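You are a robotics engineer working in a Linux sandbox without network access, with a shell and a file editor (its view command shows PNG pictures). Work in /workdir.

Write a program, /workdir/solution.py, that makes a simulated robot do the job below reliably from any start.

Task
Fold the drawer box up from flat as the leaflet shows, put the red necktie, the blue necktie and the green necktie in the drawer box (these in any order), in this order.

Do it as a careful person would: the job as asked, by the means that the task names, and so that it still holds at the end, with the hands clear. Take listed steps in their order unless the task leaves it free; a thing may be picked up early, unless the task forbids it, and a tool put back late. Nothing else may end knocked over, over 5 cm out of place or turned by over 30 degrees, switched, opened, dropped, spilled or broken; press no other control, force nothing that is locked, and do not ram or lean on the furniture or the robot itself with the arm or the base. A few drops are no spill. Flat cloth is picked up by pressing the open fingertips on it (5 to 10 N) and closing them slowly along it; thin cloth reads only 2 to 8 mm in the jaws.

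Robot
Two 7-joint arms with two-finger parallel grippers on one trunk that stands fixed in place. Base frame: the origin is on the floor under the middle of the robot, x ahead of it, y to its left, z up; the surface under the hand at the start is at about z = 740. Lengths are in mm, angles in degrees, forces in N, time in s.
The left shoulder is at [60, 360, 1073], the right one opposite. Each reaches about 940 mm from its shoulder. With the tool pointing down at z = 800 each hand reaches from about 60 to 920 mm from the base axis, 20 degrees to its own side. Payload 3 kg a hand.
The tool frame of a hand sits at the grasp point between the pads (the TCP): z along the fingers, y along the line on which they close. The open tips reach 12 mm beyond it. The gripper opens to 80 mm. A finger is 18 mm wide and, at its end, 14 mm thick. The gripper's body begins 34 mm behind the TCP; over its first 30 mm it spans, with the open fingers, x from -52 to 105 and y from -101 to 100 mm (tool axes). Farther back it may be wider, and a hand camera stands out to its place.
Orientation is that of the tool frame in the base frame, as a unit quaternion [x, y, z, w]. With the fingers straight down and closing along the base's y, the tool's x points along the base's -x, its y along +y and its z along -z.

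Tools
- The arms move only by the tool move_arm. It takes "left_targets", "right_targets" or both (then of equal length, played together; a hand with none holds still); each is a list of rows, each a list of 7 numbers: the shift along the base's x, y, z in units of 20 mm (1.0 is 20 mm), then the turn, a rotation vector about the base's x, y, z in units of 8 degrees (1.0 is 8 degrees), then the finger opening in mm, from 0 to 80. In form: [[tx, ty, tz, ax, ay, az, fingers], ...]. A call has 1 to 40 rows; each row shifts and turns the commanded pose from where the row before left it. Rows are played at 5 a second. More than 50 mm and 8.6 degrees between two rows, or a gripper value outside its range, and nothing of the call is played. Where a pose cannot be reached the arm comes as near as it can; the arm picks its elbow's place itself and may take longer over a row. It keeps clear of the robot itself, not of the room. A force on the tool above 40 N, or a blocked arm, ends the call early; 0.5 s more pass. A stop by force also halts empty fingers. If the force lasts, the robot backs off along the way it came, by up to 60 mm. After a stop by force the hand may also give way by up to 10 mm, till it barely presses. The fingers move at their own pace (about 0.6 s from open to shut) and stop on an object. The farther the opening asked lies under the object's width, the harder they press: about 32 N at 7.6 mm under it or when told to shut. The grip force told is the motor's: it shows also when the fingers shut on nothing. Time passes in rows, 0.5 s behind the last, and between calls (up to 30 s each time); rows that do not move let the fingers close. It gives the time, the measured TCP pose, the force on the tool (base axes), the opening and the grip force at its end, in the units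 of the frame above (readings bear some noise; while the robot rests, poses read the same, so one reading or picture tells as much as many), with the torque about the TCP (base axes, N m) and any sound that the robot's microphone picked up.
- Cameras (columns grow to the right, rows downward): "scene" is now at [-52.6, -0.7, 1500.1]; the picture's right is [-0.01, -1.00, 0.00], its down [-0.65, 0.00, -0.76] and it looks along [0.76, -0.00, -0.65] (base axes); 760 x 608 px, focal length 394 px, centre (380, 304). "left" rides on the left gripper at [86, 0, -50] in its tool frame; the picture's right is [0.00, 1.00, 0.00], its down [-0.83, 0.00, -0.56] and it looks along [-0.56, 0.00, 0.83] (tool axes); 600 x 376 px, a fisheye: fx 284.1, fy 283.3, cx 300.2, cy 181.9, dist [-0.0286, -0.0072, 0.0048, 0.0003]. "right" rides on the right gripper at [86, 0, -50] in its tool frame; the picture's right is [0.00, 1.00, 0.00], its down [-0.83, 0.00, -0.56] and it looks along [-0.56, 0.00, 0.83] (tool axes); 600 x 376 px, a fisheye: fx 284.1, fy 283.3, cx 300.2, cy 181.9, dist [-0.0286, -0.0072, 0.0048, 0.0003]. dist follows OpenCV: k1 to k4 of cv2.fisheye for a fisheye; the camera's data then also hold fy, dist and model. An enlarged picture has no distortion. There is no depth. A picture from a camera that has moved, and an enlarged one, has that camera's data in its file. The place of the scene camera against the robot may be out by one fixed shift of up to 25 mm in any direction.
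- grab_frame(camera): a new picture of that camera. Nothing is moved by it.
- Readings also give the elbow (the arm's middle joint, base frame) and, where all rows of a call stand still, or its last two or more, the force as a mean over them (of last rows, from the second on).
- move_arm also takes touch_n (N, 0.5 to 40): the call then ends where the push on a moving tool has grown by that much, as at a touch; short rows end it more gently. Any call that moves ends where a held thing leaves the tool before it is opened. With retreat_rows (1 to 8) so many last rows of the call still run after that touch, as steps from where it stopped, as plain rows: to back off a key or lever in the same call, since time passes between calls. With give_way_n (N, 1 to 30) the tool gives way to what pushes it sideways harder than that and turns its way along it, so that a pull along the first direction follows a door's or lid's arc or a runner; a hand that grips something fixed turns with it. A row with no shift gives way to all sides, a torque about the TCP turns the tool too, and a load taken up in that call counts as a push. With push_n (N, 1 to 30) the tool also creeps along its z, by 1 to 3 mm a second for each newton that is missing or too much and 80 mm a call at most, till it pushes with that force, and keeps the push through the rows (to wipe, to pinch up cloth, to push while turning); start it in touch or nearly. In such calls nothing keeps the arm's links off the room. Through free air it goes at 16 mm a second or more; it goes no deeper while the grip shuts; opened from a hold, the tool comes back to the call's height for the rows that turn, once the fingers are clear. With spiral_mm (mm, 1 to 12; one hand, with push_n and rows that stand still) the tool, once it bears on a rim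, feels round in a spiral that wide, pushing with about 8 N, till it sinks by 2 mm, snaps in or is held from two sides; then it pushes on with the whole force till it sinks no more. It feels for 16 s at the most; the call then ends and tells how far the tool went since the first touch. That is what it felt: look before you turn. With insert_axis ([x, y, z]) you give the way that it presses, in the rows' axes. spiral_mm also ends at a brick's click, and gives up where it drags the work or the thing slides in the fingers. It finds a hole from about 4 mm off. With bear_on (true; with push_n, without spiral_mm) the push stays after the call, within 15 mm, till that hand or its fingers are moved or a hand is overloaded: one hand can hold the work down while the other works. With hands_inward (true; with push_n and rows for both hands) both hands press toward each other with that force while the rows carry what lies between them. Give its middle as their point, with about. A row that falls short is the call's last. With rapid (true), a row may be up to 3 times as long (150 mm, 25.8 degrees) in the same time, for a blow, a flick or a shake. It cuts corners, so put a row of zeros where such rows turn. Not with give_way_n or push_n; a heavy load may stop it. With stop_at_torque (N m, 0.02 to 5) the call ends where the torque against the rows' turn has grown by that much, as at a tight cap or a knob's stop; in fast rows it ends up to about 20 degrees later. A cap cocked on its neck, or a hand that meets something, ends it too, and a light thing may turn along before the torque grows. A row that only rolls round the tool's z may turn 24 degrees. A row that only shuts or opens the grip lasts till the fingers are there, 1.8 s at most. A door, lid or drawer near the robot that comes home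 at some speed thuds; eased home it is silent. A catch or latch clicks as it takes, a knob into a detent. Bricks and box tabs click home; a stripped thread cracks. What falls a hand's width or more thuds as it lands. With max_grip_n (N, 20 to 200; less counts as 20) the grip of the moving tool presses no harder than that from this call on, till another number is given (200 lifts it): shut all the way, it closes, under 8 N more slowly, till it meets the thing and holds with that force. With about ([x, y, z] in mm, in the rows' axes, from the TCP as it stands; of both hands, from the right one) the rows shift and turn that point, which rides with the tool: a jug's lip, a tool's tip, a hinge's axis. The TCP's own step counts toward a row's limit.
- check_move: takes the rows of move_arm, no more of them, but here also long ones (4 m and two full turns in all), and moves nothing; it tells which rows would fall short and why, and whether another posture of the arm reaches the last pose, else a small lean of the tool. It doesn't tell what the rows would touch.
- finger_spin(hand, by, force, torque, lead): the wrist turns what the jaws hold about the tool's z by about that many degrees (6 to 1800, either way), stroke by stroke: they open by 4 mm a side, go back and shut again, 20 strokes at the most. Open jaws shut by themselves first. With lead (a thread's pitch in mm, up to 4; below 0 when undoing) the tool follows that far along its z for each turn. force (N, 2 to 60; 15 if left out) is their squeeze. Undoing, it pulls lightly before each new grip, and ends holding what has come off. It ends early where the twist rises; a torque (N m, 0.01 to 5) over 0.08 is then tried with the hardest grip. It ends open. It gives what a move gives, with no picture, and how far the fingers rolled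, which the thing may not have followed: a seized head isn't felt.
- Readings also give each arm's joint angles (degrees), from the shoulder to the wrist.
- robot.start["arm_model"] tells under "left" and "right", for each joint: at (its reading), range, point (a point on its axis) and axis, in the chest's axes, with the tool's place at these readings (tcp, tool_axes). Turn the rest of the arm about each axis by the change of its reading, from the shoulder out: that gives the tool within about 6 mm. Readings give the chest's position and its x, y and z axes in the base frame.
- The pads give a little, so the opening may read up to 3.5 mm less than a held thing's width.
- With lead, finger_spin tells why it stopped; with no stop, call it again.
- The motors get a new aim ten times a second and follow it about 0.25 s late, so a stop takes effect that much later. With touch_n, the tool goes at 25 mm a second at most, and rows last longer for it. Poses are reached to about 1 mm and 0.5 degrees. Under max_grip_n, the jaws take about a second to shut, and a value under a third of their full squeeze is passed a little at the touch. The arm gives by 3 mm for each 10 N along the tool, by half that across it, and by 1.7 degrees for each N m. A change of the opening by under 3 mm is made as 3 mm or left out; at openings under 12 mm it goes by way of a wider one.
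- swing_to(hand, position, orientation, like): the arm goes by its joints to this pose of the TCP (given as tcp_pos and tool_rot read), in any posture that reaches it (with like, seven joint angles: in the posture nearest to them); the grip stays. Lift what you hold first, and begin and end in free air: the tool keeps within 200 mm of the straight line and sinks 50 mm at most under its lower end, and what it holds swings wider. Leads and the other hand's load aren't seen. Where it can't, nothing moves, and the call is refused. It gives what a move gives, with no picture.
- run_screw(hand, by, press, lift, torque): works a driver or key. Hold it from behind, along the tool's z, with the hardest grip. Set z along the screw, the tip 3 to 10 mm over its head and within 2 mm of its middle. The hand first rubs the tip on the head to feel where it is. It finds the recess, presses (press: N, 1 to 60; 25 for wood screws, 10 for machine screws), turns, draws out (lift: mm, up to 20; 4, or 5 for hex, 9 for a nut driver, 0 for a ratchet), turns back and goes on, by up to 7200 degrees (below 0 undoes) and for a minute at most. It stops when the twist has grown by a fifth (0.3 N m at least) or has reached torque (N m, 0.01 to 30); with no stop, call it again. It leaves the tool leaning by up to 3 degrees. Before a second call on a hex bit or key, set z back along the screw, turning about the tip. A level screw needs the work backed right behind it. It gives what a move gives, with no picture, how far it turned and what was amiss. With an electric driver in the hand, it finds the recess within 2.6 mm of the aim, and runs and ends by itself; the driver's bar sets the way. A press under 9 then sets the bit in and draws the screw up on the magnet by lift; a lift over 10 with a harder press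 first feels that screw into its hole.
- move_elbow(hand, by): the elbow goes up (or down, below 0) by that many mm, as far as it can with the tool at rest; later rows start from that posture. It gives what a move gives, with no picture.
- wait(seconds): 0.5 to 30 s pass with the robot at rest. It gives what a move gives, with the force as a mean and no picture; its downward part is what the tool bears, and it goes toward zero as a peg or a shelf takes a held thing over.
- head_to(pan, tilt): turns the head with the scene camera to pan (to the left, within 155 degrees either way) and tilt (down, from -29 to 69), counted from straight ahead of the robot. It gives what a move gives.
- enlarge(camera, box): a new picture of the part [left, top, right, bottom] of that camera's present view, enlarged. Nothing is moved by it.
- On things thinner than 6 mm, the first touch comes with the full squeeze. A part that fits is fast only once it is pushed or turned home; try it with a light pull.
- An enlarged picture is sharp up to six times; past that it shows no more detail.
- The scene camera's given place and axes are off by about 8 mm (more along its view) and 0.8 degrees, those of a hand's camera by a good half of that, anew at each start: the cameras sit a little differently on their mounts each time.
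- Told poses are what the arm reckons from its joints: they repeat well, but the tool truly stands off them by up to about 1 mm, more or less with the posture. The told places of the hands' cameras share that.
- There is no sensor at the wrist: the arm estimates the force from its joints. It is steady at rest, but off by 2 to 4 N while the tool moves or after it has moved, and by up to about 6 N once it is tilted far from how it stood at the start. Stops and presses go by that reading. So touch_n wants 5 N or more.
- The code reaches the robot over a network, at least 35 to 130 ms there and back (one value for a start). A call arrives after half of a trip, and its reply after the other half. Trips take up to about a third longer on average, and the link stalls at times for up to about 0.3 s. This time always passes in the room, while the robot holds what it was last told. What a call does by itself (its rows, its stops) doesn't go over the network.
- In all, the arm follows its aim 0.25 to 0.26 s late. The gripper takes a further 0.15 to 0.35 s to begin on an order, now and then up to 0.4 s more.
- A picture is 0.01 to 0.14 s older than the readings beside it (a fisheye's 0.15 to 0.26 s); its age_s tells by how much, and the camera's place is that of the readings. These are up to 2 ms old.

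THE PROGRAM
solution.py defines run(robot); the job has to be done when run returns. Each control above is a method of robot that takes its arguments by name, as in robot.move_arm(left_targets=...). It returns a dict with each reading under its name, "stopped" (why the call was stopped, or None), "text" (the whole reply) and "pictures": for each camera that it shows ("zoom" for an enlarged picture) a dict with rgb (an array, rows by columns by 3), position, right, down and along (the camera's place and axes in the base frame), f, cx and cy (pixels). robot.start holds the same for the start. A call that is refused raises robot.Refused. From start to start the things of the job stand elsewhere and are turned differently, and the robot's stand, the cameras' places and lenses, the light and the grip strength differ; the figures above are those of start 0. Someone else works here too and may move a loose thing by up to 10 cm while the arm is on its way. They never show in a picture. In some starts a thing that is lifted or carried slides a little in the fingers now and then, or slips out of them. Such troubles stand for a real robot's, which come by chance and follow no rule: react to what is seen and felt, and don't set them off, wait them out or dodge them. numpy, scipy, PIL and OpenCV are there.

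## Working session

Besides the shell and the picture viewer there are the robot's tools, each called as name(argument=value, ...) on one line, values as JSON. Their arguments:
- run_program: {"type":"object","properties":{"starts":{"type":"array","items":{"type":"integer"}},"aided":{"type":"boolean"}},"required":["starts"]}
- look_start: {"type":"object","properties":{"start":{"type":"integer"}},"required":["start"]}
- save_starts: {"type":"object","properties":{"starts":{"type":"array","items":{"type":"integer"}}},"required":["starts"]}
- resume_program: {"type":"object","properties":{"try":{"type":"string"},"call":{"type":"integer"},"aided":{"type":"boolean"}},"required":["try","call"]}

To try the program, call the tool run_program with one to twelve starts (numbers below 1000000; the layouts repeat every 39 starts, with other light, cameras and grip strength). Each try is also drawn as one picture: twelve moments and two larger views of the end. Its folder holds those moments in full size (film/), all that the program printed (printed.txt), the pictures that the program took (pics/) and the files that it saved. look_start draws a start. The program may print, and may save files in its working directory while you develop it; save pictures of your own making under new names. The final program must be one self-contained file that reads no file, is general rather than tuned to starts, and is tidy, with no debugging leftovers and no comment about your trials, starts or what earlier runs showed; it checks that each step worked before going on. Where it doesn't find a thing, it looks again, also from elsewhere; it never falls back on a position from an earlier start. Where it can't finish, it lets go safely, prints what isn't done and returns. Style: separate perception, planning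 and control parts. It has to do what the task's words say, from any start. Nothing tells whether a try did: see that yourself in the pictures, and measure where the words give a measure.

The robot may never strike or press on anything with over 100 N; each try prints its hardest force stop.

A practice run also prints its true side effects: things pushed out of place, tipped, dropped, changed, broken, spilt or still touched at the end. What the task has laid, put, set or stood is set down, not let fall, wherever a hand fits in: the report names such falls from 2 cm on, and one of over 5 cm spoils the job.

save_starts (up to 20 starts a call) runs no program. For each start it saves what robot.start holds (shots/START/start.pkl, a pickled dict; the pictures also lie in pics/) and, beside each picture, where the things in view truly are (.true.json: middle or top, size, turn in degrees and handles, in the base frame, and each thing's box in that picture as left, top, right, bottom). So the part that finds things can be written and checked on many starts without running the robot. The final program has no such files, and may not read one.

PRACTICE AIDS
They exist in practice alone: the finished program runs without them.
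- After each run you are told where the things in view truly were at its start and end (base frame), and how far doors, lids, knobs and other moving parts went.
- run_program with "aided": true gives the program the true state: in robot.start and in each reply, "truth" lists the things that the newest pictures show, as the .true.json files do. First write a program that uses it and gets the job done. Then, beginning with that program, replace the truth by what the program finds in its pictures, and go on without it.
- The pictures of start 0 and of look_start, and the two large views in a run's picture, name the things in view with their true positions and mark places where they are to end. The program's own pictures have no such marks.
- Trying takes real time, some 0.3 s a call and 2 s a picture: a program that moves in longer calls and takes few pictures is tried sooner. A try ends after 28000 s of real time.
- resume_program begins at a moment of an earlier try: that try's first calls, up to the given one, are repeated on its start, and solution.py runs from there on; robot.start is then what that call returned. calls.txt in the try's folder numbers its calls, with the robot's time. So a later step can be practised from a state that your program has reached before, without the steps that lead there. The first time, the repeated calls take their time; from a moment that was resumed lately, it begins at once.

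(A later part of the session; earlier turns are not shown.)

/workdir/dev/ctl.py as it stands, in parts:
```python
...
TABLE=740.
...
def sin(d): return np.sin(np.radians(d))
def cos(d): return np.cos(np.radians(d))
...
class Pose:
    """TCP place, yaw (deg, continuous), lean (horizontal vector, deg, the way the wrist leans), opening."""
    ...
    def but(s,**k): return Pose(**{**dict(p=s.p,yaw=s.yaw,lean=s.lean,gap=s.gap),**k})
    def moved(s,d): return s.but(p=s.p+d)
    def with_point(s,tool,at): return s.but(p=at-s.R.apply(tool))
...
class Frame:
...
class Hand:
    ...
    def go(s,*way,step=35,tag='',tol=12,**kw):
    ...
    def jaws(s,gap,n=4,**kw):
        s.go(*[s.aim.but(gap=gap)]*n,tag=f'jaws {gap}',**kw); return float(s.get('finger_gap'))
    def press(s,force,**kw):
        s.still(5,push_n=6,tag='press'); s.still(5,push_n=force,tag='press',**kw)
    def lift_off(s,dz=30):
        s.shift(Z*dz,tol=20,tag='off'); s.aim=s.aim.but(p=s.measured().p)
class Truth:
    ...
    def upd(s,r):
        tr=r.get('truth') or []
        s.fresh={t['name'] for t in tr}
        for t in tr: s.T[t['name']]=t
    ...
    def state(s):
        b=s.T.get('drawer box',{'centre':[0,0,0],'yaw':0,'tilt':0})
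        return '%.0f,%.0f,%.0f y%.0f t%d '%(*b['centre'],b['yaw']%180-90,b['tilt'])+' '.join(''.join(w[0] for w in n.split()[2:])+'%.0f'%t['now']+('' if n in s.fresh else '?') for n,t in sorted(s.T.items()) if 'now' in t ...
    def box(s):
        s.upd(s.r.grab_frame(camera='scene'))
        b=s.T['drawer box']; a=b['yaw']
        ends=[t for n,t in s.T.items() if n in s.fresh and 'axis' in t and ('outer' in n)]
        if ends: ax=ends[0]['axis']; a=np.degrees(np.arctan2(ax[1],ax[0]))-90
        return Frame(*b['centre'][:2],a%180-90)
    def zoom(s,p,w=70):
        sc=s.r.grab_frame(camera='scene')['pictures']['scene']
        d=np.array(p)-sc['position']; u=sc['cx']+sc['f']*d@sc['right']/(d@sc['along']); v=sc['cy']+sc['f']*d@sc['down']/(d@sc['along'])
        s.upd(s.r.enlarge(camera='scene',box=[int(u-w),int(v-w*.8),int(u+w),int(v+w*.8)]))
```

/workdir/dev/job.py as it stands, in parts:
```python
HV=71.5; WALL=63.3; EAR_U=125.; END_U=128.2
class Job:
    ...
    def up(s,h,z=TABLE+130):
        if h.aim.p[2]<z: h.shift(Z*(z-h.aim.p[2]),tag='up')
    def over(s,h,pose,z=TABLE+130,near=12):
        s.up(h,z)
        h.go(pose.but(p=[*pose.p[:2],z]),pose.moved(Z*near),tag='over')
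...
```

View /workdir/runs/027_start37/pics/071_zoom.png

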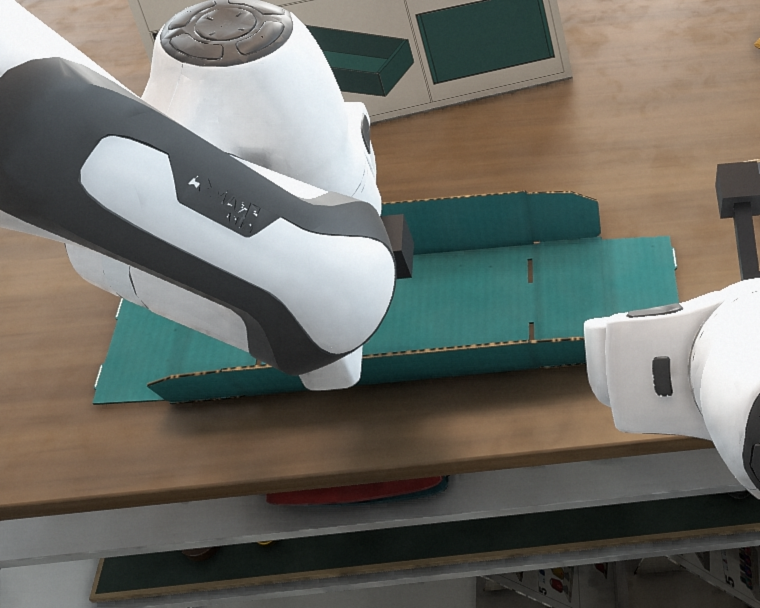

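```bash
cd /workdir && cat >> dev/job.py <<'EOF'
    def hold_flap(s,b):
        R=s.R
        hold=Pose(b.c,b.yaw+90,-b.u*12,80).with_point([-9,0,12],b.at(228,0,3.3))
        s.over(R,hold,z=TABLE+170,near=3); R.press(20,bear_on=True)
    def ear(s,b,side,w=78,far=152,hold=8):
        L=s.L
        d=side*b.v*cos(w)+Z*sin(w); n=-side*b.v*sin(w)+Z*cos(w)
        root=b.at(-EAR_U,side*HV,1.5)
        lean=side*b.v*(90-w)
        def at(phi,gap,t=43,r=48): return Pose(root+d*t+r*(-b.u*cos(phi)+n*sin(phi)),b.yaw-side*90+side*phi,lean,gap)
        s.up(L); L.go(at(0,30,130),at(0,30),tag='to ear')
        L.jaws(0,6,max_grip_n=20)
        for a in (45,90,120,135,far): 
            a0=(L.aim.yaw-b.yaw+side*90)*side
            L.go(*[at(x,0) for x in np.linspace(a0,a,int((a-a0)/6)+2)[1:]],tag=f'ear {a}')
        s.eye.upd(s.robot.wait(seconds=hold))
        L.go(*[at(x,0) for x in np.linspace(far,95,10)[1:]],tag='back')
        L.jaws(30); L.go(at(95,30,110),tag='out')
EOF
cat > dev/m.py <<'EOF'
def run(robot):
    J=Job(robot,362,190); L=J.L
    b=J.eye.box()
    J.hold_flap(b)
    J.ear(b,-1); J.ear(b,1)
    J.up(L,TABLE+200); L.go(Pose([450,480,950],0))
    J.eye.zoom(J.eye.box().at(-125,0),60); print(J.eye.state())
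EOF
cat dev/ctl.py dev/job.py dev/m.py > solution.py
```

```text
(no output)
```

resume_program(try="027_start37", call=53, aided=true)

```text
start 37: the program ran to its end; ended at 190 s after 33 calls; force stops 0; side effects: tie box left inner is still touched; picture: runs/028_start37/film.png
truly, at the start (base frame, mm): drawer box middle [597.0, 146.0, 741.0], turned -87.0 degrees; necktie middle [628.0, -219.0, 776.0], turned -173.0 degrees; drawer box inside top [601.0, 146.0, 743.0], turned -87.0 degrees; necktie middle [537.0, -230.0, 776.0], turned -103.0 degrees; necktie middle [446.0, -240.0, 776.0], turned -33.0 degrees; necktie board middle [537.0, -230.0, 744.0], turned 97.0 degrees; drawer box leaflet middle [876.0, 241.0, 873.0], turned -77.0 degrees; drawer box left back ear middle [691.0, 308.0, 741.0], turned to 0.0 degrees (shut 90.0, open 0.0); drawer box back wall middle [700.0, 151.0, 741.0], turned to 0.0 degrees (shut 90.0, open 0.0); drawer box left outer wall middle [589.0, 306.0, 741.0], turned to 0.0 degrees (shut 90.0, open 0.0); drawer box left wall top middle [587.0, 340.0, 741.0], turned to 0.0 degrees (shut 90.0, open 0.0); drawer box right inner wall middle [608.0, -83.0, 741.0], turned to 0.0 degrees (shut 90.0, open 0.0); drawer box right front ear middle [503.0, -16.0, 741.0], turned to 0.0 degrees (shut 90.0, open 0.0); drawer box left inner wall middle [586.0, 375.0, 741.0], turned to 0.0 degrees (shut 90.0, open 0.0); drawer box right wall top middle [606.0, -49.0, 741.0], turned to 0.0 degrees (shut 90.0, open 0.0); drawer box left front ear middle [487.0, 298.0, 741.0], turned to 0.0 degrees (shut 90.0, open 0.0)
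truly, at the end (base frame, mm): drawer box middle [516.0, 190.0, 742.0], turned 90.0 degrees; necktie middle [628.0, -219.0, 776.0], turned -173.0 degrees; drawer box inside top [512.0, 190.0, 743.0], turned 90.0 degrees; necktie middle [537.0, -230.0, 776.0], turned -103.0 degrees; necktie middle [446.0, -240.0, 776.0], turned -33.0 degrees; drawer box left inner wall middle [517.0, -40.0, 741.0], turned to 0.2 degrees (shut 90.0, open 0.0); drawer box left wall top middle [516.0, -5.0, 741.0], turned to -0.2 degrees (shut 90.0, open 0.0); drawer box left outer wall middle [516.0, 30.0, 742.0], turned to 0.0 degrees (shut 90.0, open 0.0); drawer box left front ear middle [595.0, 33.0, 771.0], turned to -0.0 degrees (shut 90.0, open 0.0); drawer box left back ear middle [438.0, 32.0, 771.0], turned to -0.0 degrees (shut 90.0, open 0.0); necktie board middle [537.0, -230.0, 744.0], turned 97.0 degrees; drawer box right inner wall middle [514.0, 419.0, 742.0], turned to 0.0 degrees (shut 90.0, open 0.0); drawer box right back ear middle [468.0, 316.0, 778.0], turned to 86.4 degrees (shut 90.0, open 0.0); drawer box right wall top middle [515.0, 385.0, 742.0], turned to -0.0 degrees (shut 90.0, open 0.0); drawer box front wall middle [594.0, 190.0, 772.0], turned to 77.0 degrees (shut 90.0, open 0.0); drawer box back wall middle [437.0, 189.0, 772.0], turned to 77.2 degrees (shut 90.0, open 0.0)
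truly, parts that move: drawer box left back ear turns from 90 (shut) to 0 (open) degrees: 0 at the start, 0 to 0 on the way, -0 at the end; drawer box back wall turns from 90 (shut) to 0 (open) degrees: 0 at the start, 0 to 131 on the way, 77.2 at the end; drawer box left outer wall turns from 90 (shut) to 0 (open) degrees: 0 at the start, 0 to 0.3 on the way, 0 at the end; drawer box left wall top turns from 90 (shut) to 0 (open) degrees: 0 at the start, -0.2 to 0 on the way, -0.2 at the end; drawer box right inner wall turns from 90 (shut) to 0 (open) degrees: 0 at the start, 0 to 0 on the way, 0 at the end; drawer box right front ear turns from 90 (shut) to 0 (open) degrees: 0 at the start, 0 to 145.6 on the way, 86.3 at the end; drawer box left inner wall turns from 90 (shut) to 0 (open) degrees: 0 at the start, 0 to 0.2 on the way, 0.2 at the end; drawer box right wall top turns from 90 (shut) to 0 (open) degrees: 0 at the start, 0 to 0 on the way, -0 at the end
 
[136] l ear 45 [468.9 349.3 789.5] e[ 0.1  0.4 -1.1] F[-0.7  2.2 -1.4] g3.0 | 516,191,742 y0 t0 bw78 fw77? rbe45  
[138] l ear 90 [482.5 315.1 792.5] e[-0.   0.1 -1. ] F[-1.6  4.1 -2.2] g3.0 | 516,191,742 y0 t0 bw78 fw77? rbe90  
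[140] l ear 120 [476.3 291.6 791.1] e[ 0.1  0.6 -1.1] F[-3.6  3.8  0.8] g3.0 | 516,191,742 y0 t0 bw78 fw77? rbe120  
[141] l ear 135 [469.  282.2 789.7] e[ 0.2  1.1 -0.9] F[-2.3  5.3 -1.2] g3.0 | 516,191,742 y0 t0 bw78 fw77? rbe135  
[142] l ear 152 [459.3 276.1 789.2] e[1.7 3.5 1. ] F[3.7 8.4 3.5] g4.1 | 516,190,742 y0 t0 bw74 fw77 rbe146  
[153] l back [482.4 311.1 792.7] e[ 0.1  0.3 -0.8] F[-3.   2.6 -2.6] g3.0 | 516,190,742 y0 t0 bw78 fw77? rbe95  
[155] l jaws 30 [481.8 310.1 793.1] e[-0.5 -0.7 -0.4] F[ 0.  -0.7 -0.4] g30.0 | 516,190,742 y0 t0 bw77 fw77? rbe86  
[156] l out [468.6 310.9 858.9] e[ 0.2  0.1 -0.1] F[-0.9 -2.4  0. ] g30.0 | 516,190,742 y0 t0 bw77 fw77? rbe86  
[157] l up [468.8 310.5 869.5] e[ 0.4 -0.3 -0.5] F[ 0.8 -0.9 -1.6] g30.0 | 516,190,742 y0 t0 bw77 fw77? rbe86  
[160] l to ear [597.2 361.7 783.1] e[ 0.8 -1.3 -0.5] F[-0.5  0.3  0.8] g30.0 | 516,190,742 y0 t0 bw77? fw77 rbe86  
[163] l jaws 0 [596.4 361.8 783. ] e[-0.  -1.2 -0.6] F[ 0.7  0.2 -1.7] g3.0 | 516,190,742 y0 t0 bw77? fw78 rbe86  
[165] l ear 45 [563.6 348.2 790.4] e[ 0.4 -0.7 -0.2] F[-0.8  0.2 -2.2] g3.0 | 516,191,742 y0 t0 bw77? fw78 rbe86 rfe45  
[168] l ear 90 [549.7 315.4 793.1] e[ 0.2  0.4 -0.4] F[1.3 3.8 0.8] g3.0 | 515,191,742 y0 t0 bw77? fw78 rbe86 rfe90  
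[169] l ear 120 [556.5 292.3 791.9] e[ 0.7  1.3 -0.3] F[ 0.7  6.3 -1.8] g3.0 | 516,191,742 y0 t0 bw77? fw78 rbe86 rfe120  
[170] l ear 135 [563.5 282.4 789.9] e[ 0.3  1.3 -0.7] F[0.2 6.2 1.6] g3.0 | 516,191,742 y0 t0 bw77? fw78 rbe86 rfe135  
[172] l ear 152 [574.5 276.3 789.4] e[0.1 3.7 1.2] F[-2.1 11.8  4.5] g4.4 | 517,190,741 y0 t0 bw77? fw73 rbe86 rfe145  
[182] l back [550.2 310.5 793.4] e[ 0.5 -0.3 -0.1] F[-0.5  3.9 -1.7] g3.0 | 516,190,742 y0 t0 bw77? fw77 rbe86 rfe95  
[185] l jaws 30 [549.8 310.6 793.8] e[ 0.1 -0.2  0.3] F[-0.4 -1.2 -3.4] g30.0 | 516,190,742 y0 t0 bw77? fw77 rbe86 rfe86  
[186] l out [563.4 309.8 858.5] e[-0.2 -1.  -0.5] F[-1.4  1.2 -2.3] g30.0 | 516,190,742 y0 t0 bw77? fw77 rbe86 rfe86  
[187] l up [563.6 309.4 939.4] e[ 0.  -1.4 -0.6] F[-0.2  0.1 -0.7] g30.0 | 516,190,742 y0 t0 bw77? fw77 rbe86 rfe86  
[189] l  [451.4 478.7 949.6] e[ 1.4 -1.3 -0.4] F[-2.5 -0.6  0.6] g79.9 | 516,190,742 y0 t0 bw77 fw77 rbe86 rfe86?  
516,190,742 y0 t0 bw77 fw77 rbe86 rfe86?
```

```bash
cd /workdir && tail -6 runs/028_start37/calls.txt; cat >> dev/job.py <<'EOF'
    def hold_floor(s,b,u=10):
        R=s.R
        if R.aim.p[2]<TABLE+40: R.lift_off()
        hold=Pose(b.c,b.yaw+180,-b.v*8,80).with_point([-9,0,12],b.at(u,-5,3.3))
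        s.over(R,hold,z=TABLE+150,near=3); R.press(20,bear_on=True)
EOF
cat > dev/m.py <<'EOF'
def run(robot):
    J=Job(robot,362,190); L,R=J.L,J.R
    b=J.eye.box()
    J.hold_floor(b)
    base=Pose(b.c,b.yaw+90,-b.u*3,20)
    def at(th,r): return base.with_point([9,0,12],b.at(-END_U-r*cos(th),0,1.0+r*sin(th)))
    J.over(L,at(0,142),z=TABLE+130,near=3); L.go(at(0,142),step=2,tag='down')
    L.go(at(0,135),step=2,tag='near')
    for r in (133,132,131,130.3):
        L.go(at(0,r),at(0,r),at(0,r),step=1,tag=f'r{r}')
    for th in (1,2,4,7,10,15,20,30):
        L.go(at(th,130.3),step=2,tag=f'th{th}')
    J.eye.zoom(b.at(-200,0),50)
    L.go(at(30,150),step=5,tag='off'); J.eye.zoom(b.at(-200,0),50); print(J.eye.state())
EOF
cat dev/ctl.py dev/job.py dev/m.py > solution.py
```

```text
81 185.6 s move_arm
82 186.8 s move_arm
83 189.3 s move_arm
84 189.3 s grab_frame
85 189.4 s grab_frame
86 189.5 s enlarge
```

View /workdir/runs/028_start37/film.png

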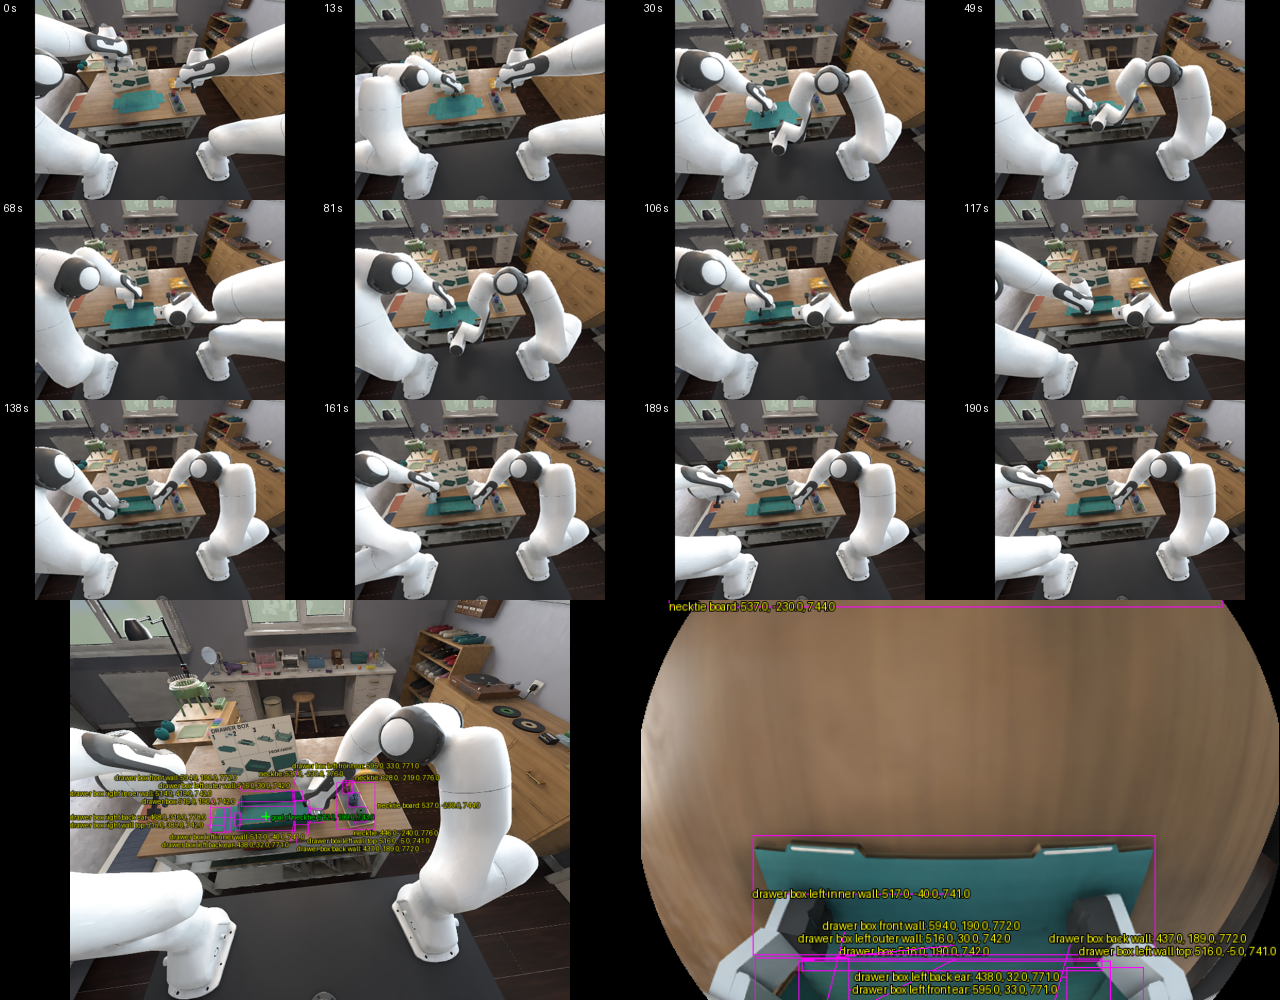

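resume_program(try="028_start37", call=83, aided=true)

```text
start 37: the program ran to its end; ended at 224 s after 26 calls; force stops 0; side effects: tie box is still touched; picture: runs/029_start37/film.png
truly, at the start (base frame, mm): drawer box middle [597.0, 146.0, 741.0], turned -87.0 degrees; necktie middle [628.0, -219.0, 776.0], turned -173.0 degrees; drawer box inside top [601.0, 146.0, 743.0], turned -87.0 degrees; necktie middle [537.0, -230.0, 776.0], turned -103.0 degrees; necktie middle [446.0, -240.0, 776.0], turned -33.0 degrees; necktie board middle [537.0, -230.0, 744.0], turned 97.0 degrees; drawer box leaflet middle [876.0, 241.0, 873.0], turned -77.0 degrees; drawer box left back ear middle [691.0, 308.0, 741.0], turned to 0.0 degrees (shut 90.0, open 0.0); drawer box back wall middle [700.0, 151.0, 741.0], turned to 0.0 degrees (shut 90.0, open 0.0); drawer box left outer wall middle [589.0, 306.0, 741.0], turned to 0.0 degrees (shut 90.0, open 0.0); drawer box left wall top middle [587.0, 340.0, 741.0], turned to 0.0 degrees (shut 90.0, open 0.0); drawer box right inner wall middle [608.0, -83.0, 741.0], turned to 0.0 degrees (shut 90.0, open 0.0); drawer box right front ear middle [503.0, -16.0, 741.0], turned to 0.0 degrees (shut 90.0, open 0.0); drawer box left inner wall middle [586.0, 375.0, 741.0], turned to 0.0 degrees (shut 90.0, open 0.0); drawer box right wall top middle [606.0, -49.0, 741.0], turned to 0.0 degrees (shut 90.0, open 0.0); drawer box left front ear middle [487.0, 298.0, 741.0], turned to 0.0 degrees (shut 90.0, open 0.0)
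truly, at the end (base frame, mm): drawer box middle [517.0, 191.0, 741.0], turned 90.0 degrees; necktie middle [628.0, -219.0, 776.0], turned -173.0 degrees; drawer box inside top [513.0, 191.0, 743.0], turned 90.0 degrees; necktie middle [537.0, -230.0, 776.0], turned -103.0 degrees; necktie middle [446.0, -240.0, 776.0], turned -33.0 degrees; drawer box front wall middle [596.0, 191.0, 772.0], turned to 77.0 degrees (shut 90.0, open 0.0); drawer box back wall middle [438.0, 191.0, 772.0], turned to 77.2 degrees (shut 90.0, open 0.0); drawer box right inner wall middle [516.0, 420.0, 742.0], turned to 0.7 degrees (shut 90.0, open 0.0); drawer box right wall top middle [516.0, 386.0, 742.0], turned to 0.6 degrees (shut 90.0, open 0.0); drawer box right outer wall middle [516.0, 351.0, 742.0], turned to 0.0 degrees (shut 90.0, open 0.0); drawer box right front ear middle [563.0, 318.0, 778.0], turned to 86.2 degrees (shut 90.0, open 0.0); drawer box right back ear middle [470.0, 318.0, 778.0], turned to 86.4 degrees (shut 90.0, open 0.0); drawer box left outer wall middle [518.0, 31.0, 742.0], turned to 0.0 degrees (shut 90.0, open 0.0); small folded red t-shirt middle [520.0, 258.0, 611.0], turned -89.0 degrees; drawer box left front ear middle [596.0, 34.0, 771.0], turned to -0.0 degrees (shut 90.0, open 0.0); drawer box left back ear middle [439.0, 33.0, 771.0], turned to -0.0 degrees (shut 90.0, open 0.0)
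truly, parts that move: drawer box left back ear turns from 90 (shut) to 0 (open) degrees: 0 at the start, 0 to 0 on the way, -0 at the end; drawer box back wall turns from 90 (shut) to 0 (open) degrees: 0 at the start, 0 to 78.4 on the way, 77.2 at the end; drawer box left outer wall turns from 90 (shut) to 0 (open) degrees: 0 at the start, 0 to 0.3 on the way, 0 at the end; drawer box left wall top turns from 90 (shut) to 0 (open) degrees: 0 at the start, -0.2 to 0 on the way, -0.2 at the end; drawer box right inner wall turns from 90 (shut) to 0 (open) degrees: 0 at the start, 0 to 2.2 on the way, 0.7 at the end; drawer box right front ear turns from 90 (shut) to 0 (open) degrees: 0 at the start, 0 to 145.6 on the way, 86.2 at the end; drawer box left inner wall turns from 90 (shut) to 0 (open) degrees: 0 at the start, 0 to 0.2 on the way, 0.2 at the end; drawer box right wall top turns from 90 (shut) to 0 (open) degrees: 0 at the start, 0 to 2.6 on the way, 0.6 at the end
9] F[ 0.4 -0.4 -0.5] g79.9 | 515,189,741 y0 t0 bw77 fw77 rbe86  
[192] r up [515.6 -48.1 890.3] e[-0.2  0.   0.3] F[ 0.  -3.6  0. ] g79.9 | 515,189,741 y0 t0 bw77? fw77? rbe86 rfe86  
[195] r over [518.2 180.4 759.8] e[-0.   0.4  0.4] F[ 0.3 -0.8  0. ] g79.9 | 515,189,741 y0 t0 bw77 fw77 rbe86 rfe86  
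[197] r press [519.1 180.8 756.4] e[ 0.9  0.8 -3. ] F[-0.8 -1.2  5.6] g79.9 | 516,190,741 y0 t0 bw77 fw77 rbe86 rfe86  
[198] r press [520.1 181.6 756.2] e[ 1.4  1.6 -0.1] F[-5.1 -7.5 19.9] g79.9 | 517,191,741 y0 t0 bw77 fw77 rbe86 rfe86  
[202] l over [516.1 469.8 755.8] e[ 0.1 -0.   0.3] F[-0.8  0.7 -0.6] g20.0 | 517,191,741 y0 t0 bw77 fw77 rbe86 rfe86  
[203] l down [516.1 469.8 753.3] e[ 0.1 -0.   0.8] F[0.7 0.6 0.3] g20.0 | 517,191,741 y0 t0 bw77 fw77 rbe86 rfe86  
[205] l near [516.1 462.9 752.8] e[0.1 0.1 0.3] F[-0.9  1.4  1.1] g20.4 | 517,191,741 y0 t0 bw77 fw77 rbe86 rfe86  
[207] l r133 [515.7 462.  753.3] e[-0.3  1.2  0.8] F[ 0.6  0.2 -0.2] g20.0 | 517,191,741 y0 t0 bw77 fw77 rbe86 rfe86  
[208] l r132 [516.1 460.4 753.2] e[0.1 0.6 0.7] F[-2.3  2.1  0.5] g20.0 | 517,191,741 y0 t0 bw77 fw77 rbe86 rfe86  
[209] l r131 [515.9 460.2 753. ] e[-0.1  1.4  0.5] F[-0.8  3.4  0.6] g20.0 | 517,191,741 y0 t0 bw77 fw77 rbe86 rfe86  
[210] l r130.3 [515.9 460.2 753. ] e[-0.1  2.1  0.5] F[-0.7  3.4  0.7] g20.0 | 517,191,741 y0 t0 bw77 fw77 rbe86 rfe86  
[211] l th1 [515.9 459.7 755.5] e[-0.1  1.6  0.7] F[-1.4  3.6 -2.4] g20.0 | 517,191,741 y0 t0 bw77 fw77 rbe86 rfe86  
[212] l th2 [515.8 459.9 757.3] e[-0.2  1.9  0.2] F[-1.5  4.8 -1.4] g20.0 | 517,191,741 y0 t0 bw77 fw77 rbe86 rfe86 row2  
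[213] l th4 [515.8 459.4 761.5] e[-0.2  1.6 -0.1] F[-1.1  3.4 -1.1] g20.0 | 517,191,741 y0 t0 bw77 fw77 rbe86 rfe86 row3  
[214] l th7 [515.9 458.5 769. ] e[-0.1  1.4  0.6] F[-2.3  4.1 -3.7] g19.6 | 517,191,741 y0 t0 bw77 fw77 rbe86 rfe86 riw2 row5 rwt3  
[216] l th10 [515.6 456.5 775.5] e[-0.4  0.4  0.4] F[ 0.7  1.8 -1.6] g20.0 | 517,191,741 y0 t0 bw77 fw77 rbe86 rfe86  
[218] l th15 [515.6 454.4 786.3] e[-0.4  0.7  0.1] F[-1.1  0.9 -2.8] g20.0 | 517,191,741 y0 t0 bw77 fw77 rbe86 rfe86  
[219] l th20 [515.8 450.6 797. ] e[-0.2  0.3 -0.1] F[-1.4  0.1 -1.7] g20.0 | 517,191,741 y0 t0 bw77 fw77 rbe86 rfe86  
[222] l th30 [515.7 440.7 817.2] e[-0.3  0.  -0.5] F[-0.1  1.1 -1.5] g20.0 | 517,191,741 y0 t0 bw77 fw77 rbe86 rfe86  
[224] l off [515.7 458.3 827.3] e[-0.3  0.6 -0.2] F[-2.3 -1.  -0.4] g20.0 | 517,191,741 y0 t0 bw77 fw77 rbe86 rfe86  
517,191,741 y0 t0 bw77 fw77 rbe86 rfe86
```

```bash
cd /workdir && sed -n 1,200p runs/029_start37/calls.txt | tail -24 | head -12; cat > dev/m.py <<'EOF'
def run(robot):
    J=Job(robot,362,190); L,R=J.L,J.R
    b=Frame(517,191,0)
    base=Pose(b.c,b.yaw+90,-b.u*3,20)
    def at(g,r=66): return base.with_point([9,0,12],b.at(-194.5-r*cos(g),0,0.3+r*sin(g)))
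    L.go(at(0,74),step=2,tag='down')
    L.go(at(0,58),step=1.5,touch_n=5,tag='touch')
    d=L.aim.p-at(0).p; d=b.u*(d@b.u); print('offset',d)
    for g0,g1 in ((0,10),(10,20),(20,30),(30,40),(40,50),(50,60)):
        d=b.u*((L.aim.p-at(g0).p)@b.u)
        L.go(*[at(g).moved(d) for g in np.arange(g0+2,g1+1,2)],push_n=6,insert_axis=list(b.u),tag=f'g{g1} {d@b.u:.1f}')
    J.eye.upd(robot.wait(seconds=4))
    J.eye.zoom(b.at(-200,0),50)
    L.go(L.aim.moved(-b.u*45),step=8,tag='off'); J.eye.zoom(b.at(-200,0),50); print(J.eye.state())
EOF
cat dev/ctl.py dev/job.py dev/m.py > solution.py
```

```text
86 191.6 s move_arm
87 195.4 s move_arm
88 196.9 s move_arm
89 198.5 s move_arm
90 202.2 s move_arm
91 203.2 s move_arm
92 205.3 s move_arm
93 206.6 s move_arm
94 207.8 s move_arm
95 208.9 s move_arm
96 210.1 s move_arm
97 211.0 s move_arm
```

resume_program(try="029_start37", call=90, aided=true)

```text
start 37: the program ran to its end; ended at 221 s after 14 calls; force stops 0; side effects: tie box is still touched; picture: runs/030_start37/film.png
truly, at the start (base frame, mm): drawer box middle [597.0, 146.0, 741.0], turned -87.0 degrees; necktie middle [628.0, -219.0, 776.0], turned -173.0 degrees; drawer box inside top [601.0, 146.0, 743.0], turned -87.0 degrees; necktie middle [537.0, -230.0, 776.0], turned -103.0 degrees; necktie middle [446.0, -240.0, 776.0], turned -33.0 degrees; necktie board middle [537.0, -230.0, 744.0], turned 97.0 degrees; drawer box leaflet middle [876.0, 241.0, 873.0], turned -77.0 degrees; drawer box left back ear middle [691.0, 308.0, 741.0], turned to 0.0 degrees (shut 90.0, open 0.0); drawer box back wall middle [700.0, 151.0, 741.0], turned to 0.0 degrees (shut 90.0, open 0.0); drawer box left outer wall middle [589.0, 306.0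, 741.0], turned to 0.0 degrees (shut 90.0, open 0.0); drawer box left wall top middle [587.0, 340.0, 741.0], turned to 0.0 degrees (shut 90.0, open 0.0); drawer box right inner wall middle [608.0, -83.0, 741.0], turned to 0.0 degrees (shut 90.0, open 0.0); drawer box right front ear middle [503.0, -16.0, 741.0], turned to 0.0 degrees (shut 90.0, open 0.0); drawer box left inner wall middle [586.0, 375.0, 741.0], turned to 0.0 degrees (shut 90.0, open 0.0); drawer box right wall top middle [606.0, -49.0, 741.0], turned to 0.0 degrees (shut 90.0, open 0.0); drawer box left front ear middle [487.0, 298.0, 741.0], turned to 0.0 degrees (shut 90.0, open 0.0)
truly, at the end (base frame, mm): drawer box middle [517.0, 191.0, 741.0], turned 90.0 degrees; necktie middle [628.0, -219.0, 776.0], turned -173.0 degrees; drawer box inside top [513.0, 191.0, 743.0], turned 90.0 degrees; necktie middle [537.0, -230.0, 776.0], turned -103.0 degrees; necktie middle [446.0, -240.0, 776.0], turned -33.0 degrees; drawer box right inner wall middle [516.0, 420.0, 742.0], turned to 0.0 degrees (shut 90.0, open 0.0); drawer box front wall middle [596.0, 191.0, 772.0], turned to 77.0 degrees (shut 90.0, open 0.0); drawer box back wall middle [438.0, 191.0, 772.0], turned to 77.2 degrees (shut 90.0, open 0.0); drawer box right wall top middle [516.0, 386.0, 742.0], turned to -0.0 degrees (shut 90.0, open 0.0); drawer box right outer wall middle [516.0, 351.0, 742.0], turned to 0.0 degrees (shut 90.0, open 0.0); drawer box right front ear middle [563.0, 318.0, 778.0], turned to 86.2 degrees (shut 90.0, open 0.0); drawer box right back ear middle [470.0, 318.0, 778.0], turned to 86.4 degrees (shut 90.0, open 0.0); drawer box left outer wall middle [518.0, 31.0, 742.0], turned to 0.0 degrees (shut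 90.0, open 0.0); small folded red t-shirt middle [520.0, 258.0, 611.0], turned -89.0 degrees; drawer box left front ear middle [596.0, 34.0, 771.0], turned to -0.0 degrees (shut 90.0, open 0.0); drawer box left back ear middle [439.0, 33.0, 771.0], turned to -0.0 degrees (shut 90.0, open 0.0)
truly, parts that move: drawer box left back ear turns from 90 (shut) to 0 (open) degrees: 0 at the start, 0 to 0 on the way, -0 at the end; drawer box back wall turns from 90 (shut) to 0 (open) degrees: 0 at the start, 0 to 77.2 on the way, 77.2 at the end; drawer box left outer wall turns from 90 (shut) to 0 (open) degrees: 0 at the start, 0 to 0 on the way, 0 at the end; drawer box left wall top turns from 90 (shut) to 0 (open) degrees: 0 at the start, -0.2 to 0 on the way, -0.2 at the end; drawer box right inner wall turns from 90 (shut) to 0 (open) degrees: 0 at the start, 0 to 0 on the way, 0 at the end; drawer box right front ear turns from 90 (shut) to 0 (open) degrees: 0 at the start, 0 to 86.2 on the way, 86.2 at the end; drawer box left inner wall turns from 90 (shut) to 0 (open) degrees: 0 at the start, 0 to 0.2 on the way, 0.2 at the end; drawer box right wall top turns from 90 (shut) to 0 (open) degrees: 0 at the start, 0 to 0 on the way, -0 at the end
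[203] l down [517.5 469.1 752.7] e[ 0.5 -0.   0.9] F[-0.6  0.9  2.3] g20.4 | 517,191,741 y0 t0 bw77 fw77 rbe86 rfe86  
[205] l touch [517.5 467.  752.7] e[ 0.5 13.9  0.9] F[-0.6  0.9  2.7] g20.4 | 517,191,741 y0 t0 bw77 fw77 rbe86 rfe86 stopped in row 4 (left hand): the force on the tool changed by as much as was asked; the c 
offset [-0.   5.9 -0. ]
[206] l g10 -5.9 [517.1 462.5 762.7] e[ 0.1 -3.5 -0.6] F[-2.3 -0.8 -1.8] g20.0 | 517,191,741 y0 t0 bw77 fw77 rbe86 rfe86  
[208] l g20 -2.4 [517.3 449.9 773.8] e[ 0.3 -9.6 -0.6] F[-0.6  1.1 -2.1] g20.0 | 517,191,741 y0 t0 bw77 fw77 rbe86 rfe86  
[209] l g30 7.2 [517.  441.  784.2] e[ 0.  -4.  -0.6] F[-0.9  1.2 -0.7] g20.0 | 517,191,741 y0 t0 bw77 fw77 rbe86 rfe86  
[211] l g40 11.3 [517.  431.9 793.7] e[ 0.  -2.5 -0.5] F[-1.2  2.3 -2.9] g20.0 | 517,191,741 y0 t0 bw77 fw77 rbe86 rfe86  
[212] l g50 13.8 [516.6 422.8 801.7] e[-0.4 -1.  -0.7] F[-1.1  0.7 -1.5] g20.0 | 517,191,741 y0 t0 bw77 fw77 rbe86 rfe86  
[214] l g60 14.7 [517.1 412.6 808.5] e[ 0.1 -0.8 -0.5] F[-1.6  0.8 -2.3] g20.0 | 517,191,741 y0 t0 bw77 fw77 rbe86 rfe86  
[221] l off [517.  457.2 808.9] e[ 0.  -0.4 -0.1] F[-0.6 -0.7 -1.1] g20.0 | 517,191,741 y0 t0 bw77 fw77 rbe86 rfe86  
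517,191,741 y0 t0 bw77 fw77 rbe86 rfe86
```

```bash
cd /workdir && cat > dev/m.py <<'EOF'
def run(robot):
    J=Job(robot,362,190); L,R=J.L,J.R
    b=Frame(517,191,0)
    base=Pose(b.c,b.yaw+90,-b.u*3,20)
    def at(g,r=66): return base.with_point([9,0,12],b.at(-194.5-r*cos(g),0,0.5+r*sin(g)))
    L.go(at(0,74),step=2,tag='down')
    L.go(at(0,62.5),step=1.5,tag='touch')
    for g0,g1 in ((0,6),(6,12),(12,20),(20,30),(30,40),(40,50),(50,60)):
        L.go(*[at(g,62.5) for g in np.arange(g0+2,g1+1,2)],tag=f'g{g1}')
    J.eye.upd(robot.wait(seconds=4))
    J.eye.zoom(b.at(-200,0),50)
    L.go(L.aim.moved(-b.u*45),step=8,tag='off'); J.eye.zoom(b.at(-200,0),50); print(J.eye.state())
EOF
cat dev/ctl.py dev/job.py dev/m.py > solution.py
```

```text
(no output)
```

resume_program(try="029_start37", call=90, aided=true)

```text
start 37: the program ran to its end; ended at 223 s after 15 calls; force stops 0; side effects: tie box is still touched; picture: runs/031_start37/film.png
truly, at the start (base frame, mm): drawer box middle [597.0, 146.0, 741.0], turned -87.0 degrees; necktie middle [628.0, -219.0, 776.0], turned -173.0 degrees; drawer box inside top [601.0, 146.0, 743.0], turned -87.0 degrees; necktie middle [537.0, -230.0, 776.0], turned -103.0 degrees; necktie middle [446.0, -240.0, 776.0], turned -33.0 degrees; necktie board middle [537.0, -230.0, 744.0], turned 97.0 degrees; drawer box leaflet middle [876.0, 241.0, 873.0], turned -77.0 degrees; drawer box left back ear middle [691.0, 308.0, 741.0], turned to 0.0 degrees (shut 90.0, open 0.0); drawer box back wall middle [700.0, 151.0, 741.0], turned to 0.0 degrees (shut 90.0, open 0.0); drawer box left outer wall middle [589.0, 306.0, 741.0], turned to 0.0 degrees (shut 90.0, open 0.0); drawer box left wall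 top middle [587.0, 340.0, 741.0], turned to 0.0 degrees (shut 90.0, open 0.0); drawer box right inner wall middle [608.0, -83.0, 741.0], turned to 0.0 degrees (shut 90.0, open 0.0); drawer box right front ear middle [503.0, -16.0, 741.0], turned to 0.0 degrees (shut 90.0, open 0.0); drawer box left inner wall middle [586.0, 375.0, 741.0], turned to 0.0 degrees (shut 90.0, open 0.0); drawer box right wall top middle [606.0, -49.0, 741.0], turned to 0.0 degrees (shut 90.0, open 0.0); drawer box left front ear middle [487.0, 298.0, 741.0], turned to 0.0 degrees (shut 90.0, open 0.0)
truly, at the end (base frame, mm): drawer box middle [517.0, 191.0, 741.0], turned 90.0 degrees; necktie middle [628.0, -219.0, 776.0], turned -173.0 degrees; drawer box inside top [513.0, 191.0, 743.0], turned 90.0 degrees; necktie middle [537.0, -230.0, 776.0], turned -103.0 degrees; necktie middle [446.0, -240.0, 776.0], turned -33.0 degrees; drawer box front wall middle [596.0, 191.0, 772.0], turned to 77.0 degrees (shut 90.0, open 0.0); drawer box right inner wall middle [517.0, 420.0, 743.0], turned to 1.2 degrees (shut 90.0, open 0.0); drawer box back wall middle [439.0, 191.0, 772.0], turned to 77.2 degrees (shut 90.0, open 0.0); drawer box right wall top middle [517.0, 385.0, 742.0], turned to 1.1 degrees (shut 90.0, open 0.0); drawer box right outer wall middle [517.0, 351.0, 742.0], turned to 0.1 degrees (shut 90.0, open 0.0); drawer box right front ear middle [564.0, 318.0, 778.0], turned to 86.2 degrees (shut 90.0, open 0.0); drawer box right back ear middle [471.0, 317.0, 778.0], turned to 86.4 degrees (shut 90.0, open 0.0); drawer box left outer wall middle [517.0, 31.0, 742.0], turned to 0.0 degrees (shut 90.0, open 0.0); small folded red t-shirt middle [520.0, 258.0, 611.0], turned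 -89.0 degrees; drawer box left front ear middle [596.0, 33.0, 771.0], turned to -0.0 degrees (shut 90.0, open 0.0); drawer box left back ear middle [439.0, 33.0, 771.0], turned to -0.0 degrees (shut 90.0, open 0.0)
truly, parts that move: drawer box left back ear turns from 90 (shut) to 0 (open) degrees: 0 at the start, 0 to 0 on the way, -0 at the end; drawer box back wall turns from 90 (shut) to 0 (open) degrees: 0 at the start, 0 to 77.2 on the way, 77.2 at the end; drawer box left outer wall turns from 90 (shut) to 0 (open) degrees: 0 at the start, 0 to 0 on the way, 0 at the end; drawer box left wall top turns from 90 (shut) to 0 (open) degrees: 0 at the start, 0 to 0 on the way, 0 at the end; drawer box right inner wall turns from 90 (shut) to 0 (open) degrees: 0 at the start, 0 to 1.2 on the way, 1.2 at the end; drawer box right front ear turns from 90 (shut) to 0 (open) degrees: 0 at the start, 0 to 86.2 on the way, 86.2 at the end; drawer box left inner wall turns from 90 (shut) to 0 (open) degrees: 0 at the start, 0 to 0 on the way, 0 at the end; drawer box right wall top turns from 90 (shut) to 0 (open) degrees: 0 at the start, 0 to 1.1 on the way, 1.1 at the end
[203] l down [517.5 469.1 752.7] e[ 0.5 -0.   0.7] F[-0.6  0.9  2.3] g20.4 | 517,191,741 y0 t0 bw77 fw77 rbe86 rfe86  
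[206] l touch [517.7 461.8 752.7] e[0.7 4.2 0.7] F[ 0.  12.5  0.2] g20.0 | 517,191,741 y0 t0 bw77 fw77 rbe86 rfe86  
[207] l g6 [517.4 459.4 759.1] e[0.4 2.1 0.6] F[-2.9  5.2 -1.2] g20.0 | 517,190,741 y0 t0 bw77 fw77 rbe86 rfe86 row2  
[209] l g12 [517.6 457.1 765.5] e[0.6 0.9 0.5] F[-2.5  0.6 -2.9] g20.0 | 517,190,741 y0 t0 bw77 fw77 rbe86 rfe86  
[210] l g20 [516.8 455.5 773.6] e[-0.2  1.7  0.2] F[-0.5  1.  -2.2] g20.0 | 517,190,741 y0 t0 bw77 fw77 rbe86 rfe86  
[211] l g30 [517.  450.3 783.3] e[0.  1.1 0. ] F[-2.6  1.9 -3.1] g20.0 | 517,190,741 y0 t0 bw77 fw77 rbe86 rfe86  
[213] l g40 [517.3 444.3 792.5] e[0.3 1.3 0.3] F[-1.1  0.1 -1.2] g20.0 | 517,190,741 y0 t0 bw77 fw77 rbe86 rfe86  
[215] l g50 [517.4 436.8 799.7] e[ 0.4  1.5 -0.2] F[-1.1  2.1 -3.2] g20.0 | 517,190,741 y0 t0 bw77 fw77 rbe86 rfe86  
[216] l g60 [516.8 427.9 806.4] e[-0.2  1.5  0.3] F[ 1.6  1.6 -1.1] g20.0 | 517,190,741 y0 t0 bw77 fw77 rbe86 rfe86  
[222] l off [516.9 472.4 806. ] e[-0.1  1.  -0.1] F[-1.  -1.7 -0.4] g20.0 | 517,191,741 y0 t0 bw77 fw77 rbe86 rfe86  
517,191,741 y0 t0 bw77 fw77 rbe86 rfe86
```

```bash
cd /workdir && cat >> dev/job.py <<'EOF'
    def wall_grip(s,b,u,w=80,t=54):
        d=-b.v*cos(w)+Z*sin(w)
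        return Pose(b.at(u,-HV,1.5)+d*t,b.yaw+90,-b.v*(90-w),0)
    def raise_end(s,b,vp=-25):
        L,R=s.L,s.R
        if R.aim.p[2]<TABLE+40: R.lift_off()
        g=s.wall_grip(b,90)
        s.over(R,g.but(gap=40),z=TABLE+140,near=0); R.jaws(0,6,max_grip_n=200)
        def tipped(a):
            piv=b.at(END_U,0,0); r=Rot.from_rotvec(b.v*a,degrees=True)
            return g.but(p=piv+r.apply(g.p-piv)+Z*a/6,lean=g.lean+b.u*a)
        R.go(*[tipped(a) for a in range(1,10)],tag='tip')
        def at(q,z,lean): return Pose(b.c,b.yaw+90,-b.u*lean,10).with_point([9,0,12],b.at(-END_U-q,vp,z))
        s.up(L); L.go(at(160,130,50),at(160,25,50),tag='beside')
        L.go(at(97,25,50),at(95,35,50),step=8,tag='under')
        R.go(*[tipped(a) for a in range(8,-1,-1)],tag='level')
        for a0,a1 in ((20,35),(35,50),(50,70),(70,90),(90,105)):
            L.go(*[at(100*cos(a),100*sin(a),np.interp(a,[40,105],[50,20])) for a in range(a0+5,a1+1,5)],tag=f'a{a1}')
        s.eye.upd(s.robot.wait(seconds=6)); s.eye.zoom(b.at(-130,0,50),60)
        L.go(at(60,110,20),at(130,150,20),step=10,tag='off'); s.eye.zoom(b.at(-130,0,50),60); print(s.eye.state())
EOF
cat > dev/m.py <<'EOF'
def run(robot):
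    J=Job(robot,362,190); L,R=J.L,J.R
    J.raise_end(Frame(515,189,0))
EOF
cat dev/ctl.py dev/job.py dev/m.py > solution.py
```

```text
(no output)
```

resume_program(try="028_start37", call=83, aided=true)

```text
start 37: the program ran to its end; ended at 225 s after 19 calls; force stops 0; side effects: tie box back is still touched; picture: runs/032_start37/film.png
truly, at the start (base frame, mm): drawer box middle [597.0, 146.0, 741.0], turned -87.0 degrees; necktie middle [628.0, -219.0, 776.0], turned -173.0 degrees; drawer box inside top [601.0, 146.0, 743.0], turned -87.0 degrees; necktie middle [537.0, -230.0, 776.0], turned -103.0 degrees; necktie middle [446.0, -240.0, 776.0], turned -33.0 degrees; necktie board middle [537.0, -230.0, 744.0], turned 97.0 degrees; drawer box leaflet middle [876.0, 241.0, 873.0], turned -77.0 degrees; drawer box left back ear middle [691.0, 308.0, 741.0], turned to 0.0 degrees (shut 90.0, open 0.0); drawer box back wall middle [700.0, 151.0, 741.0], turned to 0.0 degrees (shut 90.0, open 0.0); drawer box left outer wall middle [589.0, 306.0, 741.0], turned to 0.0 degrees (shut 90.0, open 0.0); drawer box left wall top middle [587.0, 340.0, 741.0], turned to 0.0 degrees (shut 90.0, open 0.0); drawer box right inner wall middle [608.0, -83.0, 741.0], turned to 0.0 degrees (shut 90.0, open 0.0); drawer box right front ear middle [503.0, -16.0, 741.0], turned to 0.0 degrees (shut 90.0, open 0.0); drawer box left inner wall middle [586.0, 375.0, 741.0], turned to 0.0 degrees (shut 90.0, open 0.0); drawer box right wall top middle [606.0, -49.0, 741.0], turned to 0.0 degrees (shut 90.0, open 0.0); drawer box left front ear middle [487.0, 298.0, 741.0], turned to 0.0 degrees (shut 90.0, open 0.0)
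truly, at the end (base frame, mm): drawer box middle [516.0, 189.0, 741.0], turned 90.0 degrees; necktie middle [628.0, -219.0, 776.0], turned -173.0 degrees; drawer box inside top [512.0, 189.0, 743.0], turned 90.0 degrees; necktie middle [537.0, -230.0, 776.0], turned -103.0 degrees; necktie middle [446.0, -240.0, 776.0], turned -33.0 degrees; drawer box left back ear middle [438.0, 32.0, 771.0], turned to -0.0 degrees (shut 90.0, open 0.0); drawer box back wall middle [439.0, 189.0, 773.0], turned to 80.0 degrees (shut 90.0, open 0.0); drawer box right inner wall middle [517.0, 374.0, 824.0], turned to 1.4 degrees (shut 90.0, open 0.0); drawer box left outer wall middle [515.0, 29.0, 742.0], turned to 0.7 degrees (shut 90.0, open 0.0); drawer box left wall top middle [515.0, -6.0, 742.0], turned to 1.3 degrees (shut 90.0, open 0.0); drawer box right wall top middle [517.0, 358.0, 794.0], turned to 8.0 degrees (shut 90.0, open 0.0); drawer box left inner wall middle [515.0, -40.0, 744.0], turned to 0.9 degrees (shut 90.0, open 0.0); drawer box left front ear middle [594.0, 31.0, 771.0], turned to 0.0 degrees (shut 90.0, open 0.0); drawer box right outer wall middle [517.0, 337.0, 766.0], turned to 52.0 degrees (shut 90.0, open 0.0); drawer box front wall middle [595.0, 188.0, 772.0], turned to 76.7 degrees (shut 90.0, open 0.0); drawer box right back ear middle [471.0, 316.0, 777.0], turned to 86.4 degrees (shut 90.0, open 0.0)
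truly, parts that move: drawer box left back ear turns from 90 (shut) to 0 (open) degrees: 0 at the start, 0 to 0 on the way, -0 at the end; drawer box back wall turns from 90 (shut) to 0 (open) degrees: 0 at the start, 0 to 80 on the way, 80 at the end; drawer box left outer wall turns from 90 (shut) to 0 (open) degrees: 0 at the start, 0 to 1.8 on the way, 0.7 at the end; drawer box left wall top turns from 90 (shut) to 0 (open) degrees: 0 at the start, -0.2 to 3.1 on the way, 1.3 at the end; drawer box right inner wall turns from 90 (shut) to 0 (open) degrees: 0 at the start, 0 to 12.1 on the way, 1.4 at the end; drawer box right front ear turns from 90 (shut) to 0 (open) degrees: 0 at the start, 0 to 107.8 on the way, 107.8 at the end; drawer box left inner wall turns from 90 (shut) to 0 (open) degrees: 0 at the start, 0 to 0.9 on the way, 0.9 at the end; drawer box right wall top turns from 90 (shut) to 0 (open) degrees: 0 at the start, 0 to 19.1 on the way, 8 at the end
[190] r off [515.7 -48.2 777.8] e[-1.7 -1.7 -8.6] F[-0.5 -0.4 -1.7] g79.9 | 515,189,742 y0 t0 bw77 fw77 rbe86  
[191] r up [515.5 -48.  879.5] e[-0.2  0.2 -0.5] F[-1.  -2.6 -2.2] g79.9 | 515,189,742 y0 t0 bw77? fw77? rbe86 rfe86  
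[194] r over [433.7  99.4 795.1] e[-0.4  0.4  0.4] F[-0.6 -0.5 -2.2] g40.0 | 515,189,742 y0 t0 bw77 fw77 rbe86 rfe86?  
[196] r jaws 0 [433.9  99.1 794.9] e[-0.2  0.1  0.2] F[ 1.1 -0.8 -0.4] g3.0 | 516,189,742 y0 t0 bw80 fw77 rbe86 rfe86  
[198] r tip [433.7  90.3 802.2] e[-0.4  0.3  0.7] F[-0.2  0.   3.1] g3.0 | 515,185,757 y0 t5 bw79 fw77 low2 lwt3 rbe86 rfe86?  
[202] l beside [490.6 492.7 765.9] e[0.6 0.5 0.1] F[-2.1  2.4 -0.9] g10.0 | 516,184,756 y0 t5 bw80 fw77 low2 lwt2 rbe86 rfe86?  
[205] l under [491.4 428.3 776.7] e[1.4 1.1 0.9] F[-2.2  5.8 -2.1] g9.6 | 516,182,753 y0 t4 bw80 fw77? low2 rbe86 rfe86 riw5 row8 rwt5  
[207] r level [434.   99.4 795. ] e[-0.1  0.4  0.3] F[ 1.  -5.9  0.8] g3.0 | 517,188,742 y-1 t0 bw80 fw77? rbe86 rfe86 riw8 row17 rwt9  
[208] l a35 [490.7 414.1 798.3] e[0.7 0.  0.1] F[-1.7  3.3 -3.5] g10.0 | 516,188,742 y-1 t0 bw80 fw77? rbe86 rfe86 riw6 row30 rwt8  
[210] l a50 [490.9 396.9 818.6] e[ 0.9  0.6 -0. ] F[-0.5  2.2 -1.7] g10.0 | 516,188,742 y-1 t0 bw80 fw77? rbe86 rfe86 riw6 row46 rwt7  
[211] l a70 [490.  366.8 838.5] e[0.  1.1 0.2] F[-1.3  4.5 -1.3] g10.0 | 516,188,741 y-1 t0 bw80 fw77? rbe86 rfe86 riw6 row66 rwt6  
[213] l a90 [490.2 330.9 847.1] e[0.2 0.2 0.5] F[-1.4  3.5 -0.8] g10.0 | 516,188,741 y0 t0 bw80 fw77? rbe89 rfe89 riw5 row87 rwt6  
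[214] l a105 [491.1 305.3 845.1] e[1.1 1.4 0.3] F[-1.5  5.7 -1.9] g9.6 | 516,188,742 y-1 t0 bw80 fw77 rbe118 rfe107 riw12 row94 rwt19  
[225] l off [490.4 460.5 899. ] e[0.4 0.7 0.8] F[-1.4  0.8 -0.9] g10.0 | 516,189,741 y0 t0 bw80 fw77 rbe86 rfe108? row52 rwt8  
516,189,741 y0 t0 bw80 fw77 rbe86 rfe108? row52 rwt8
```

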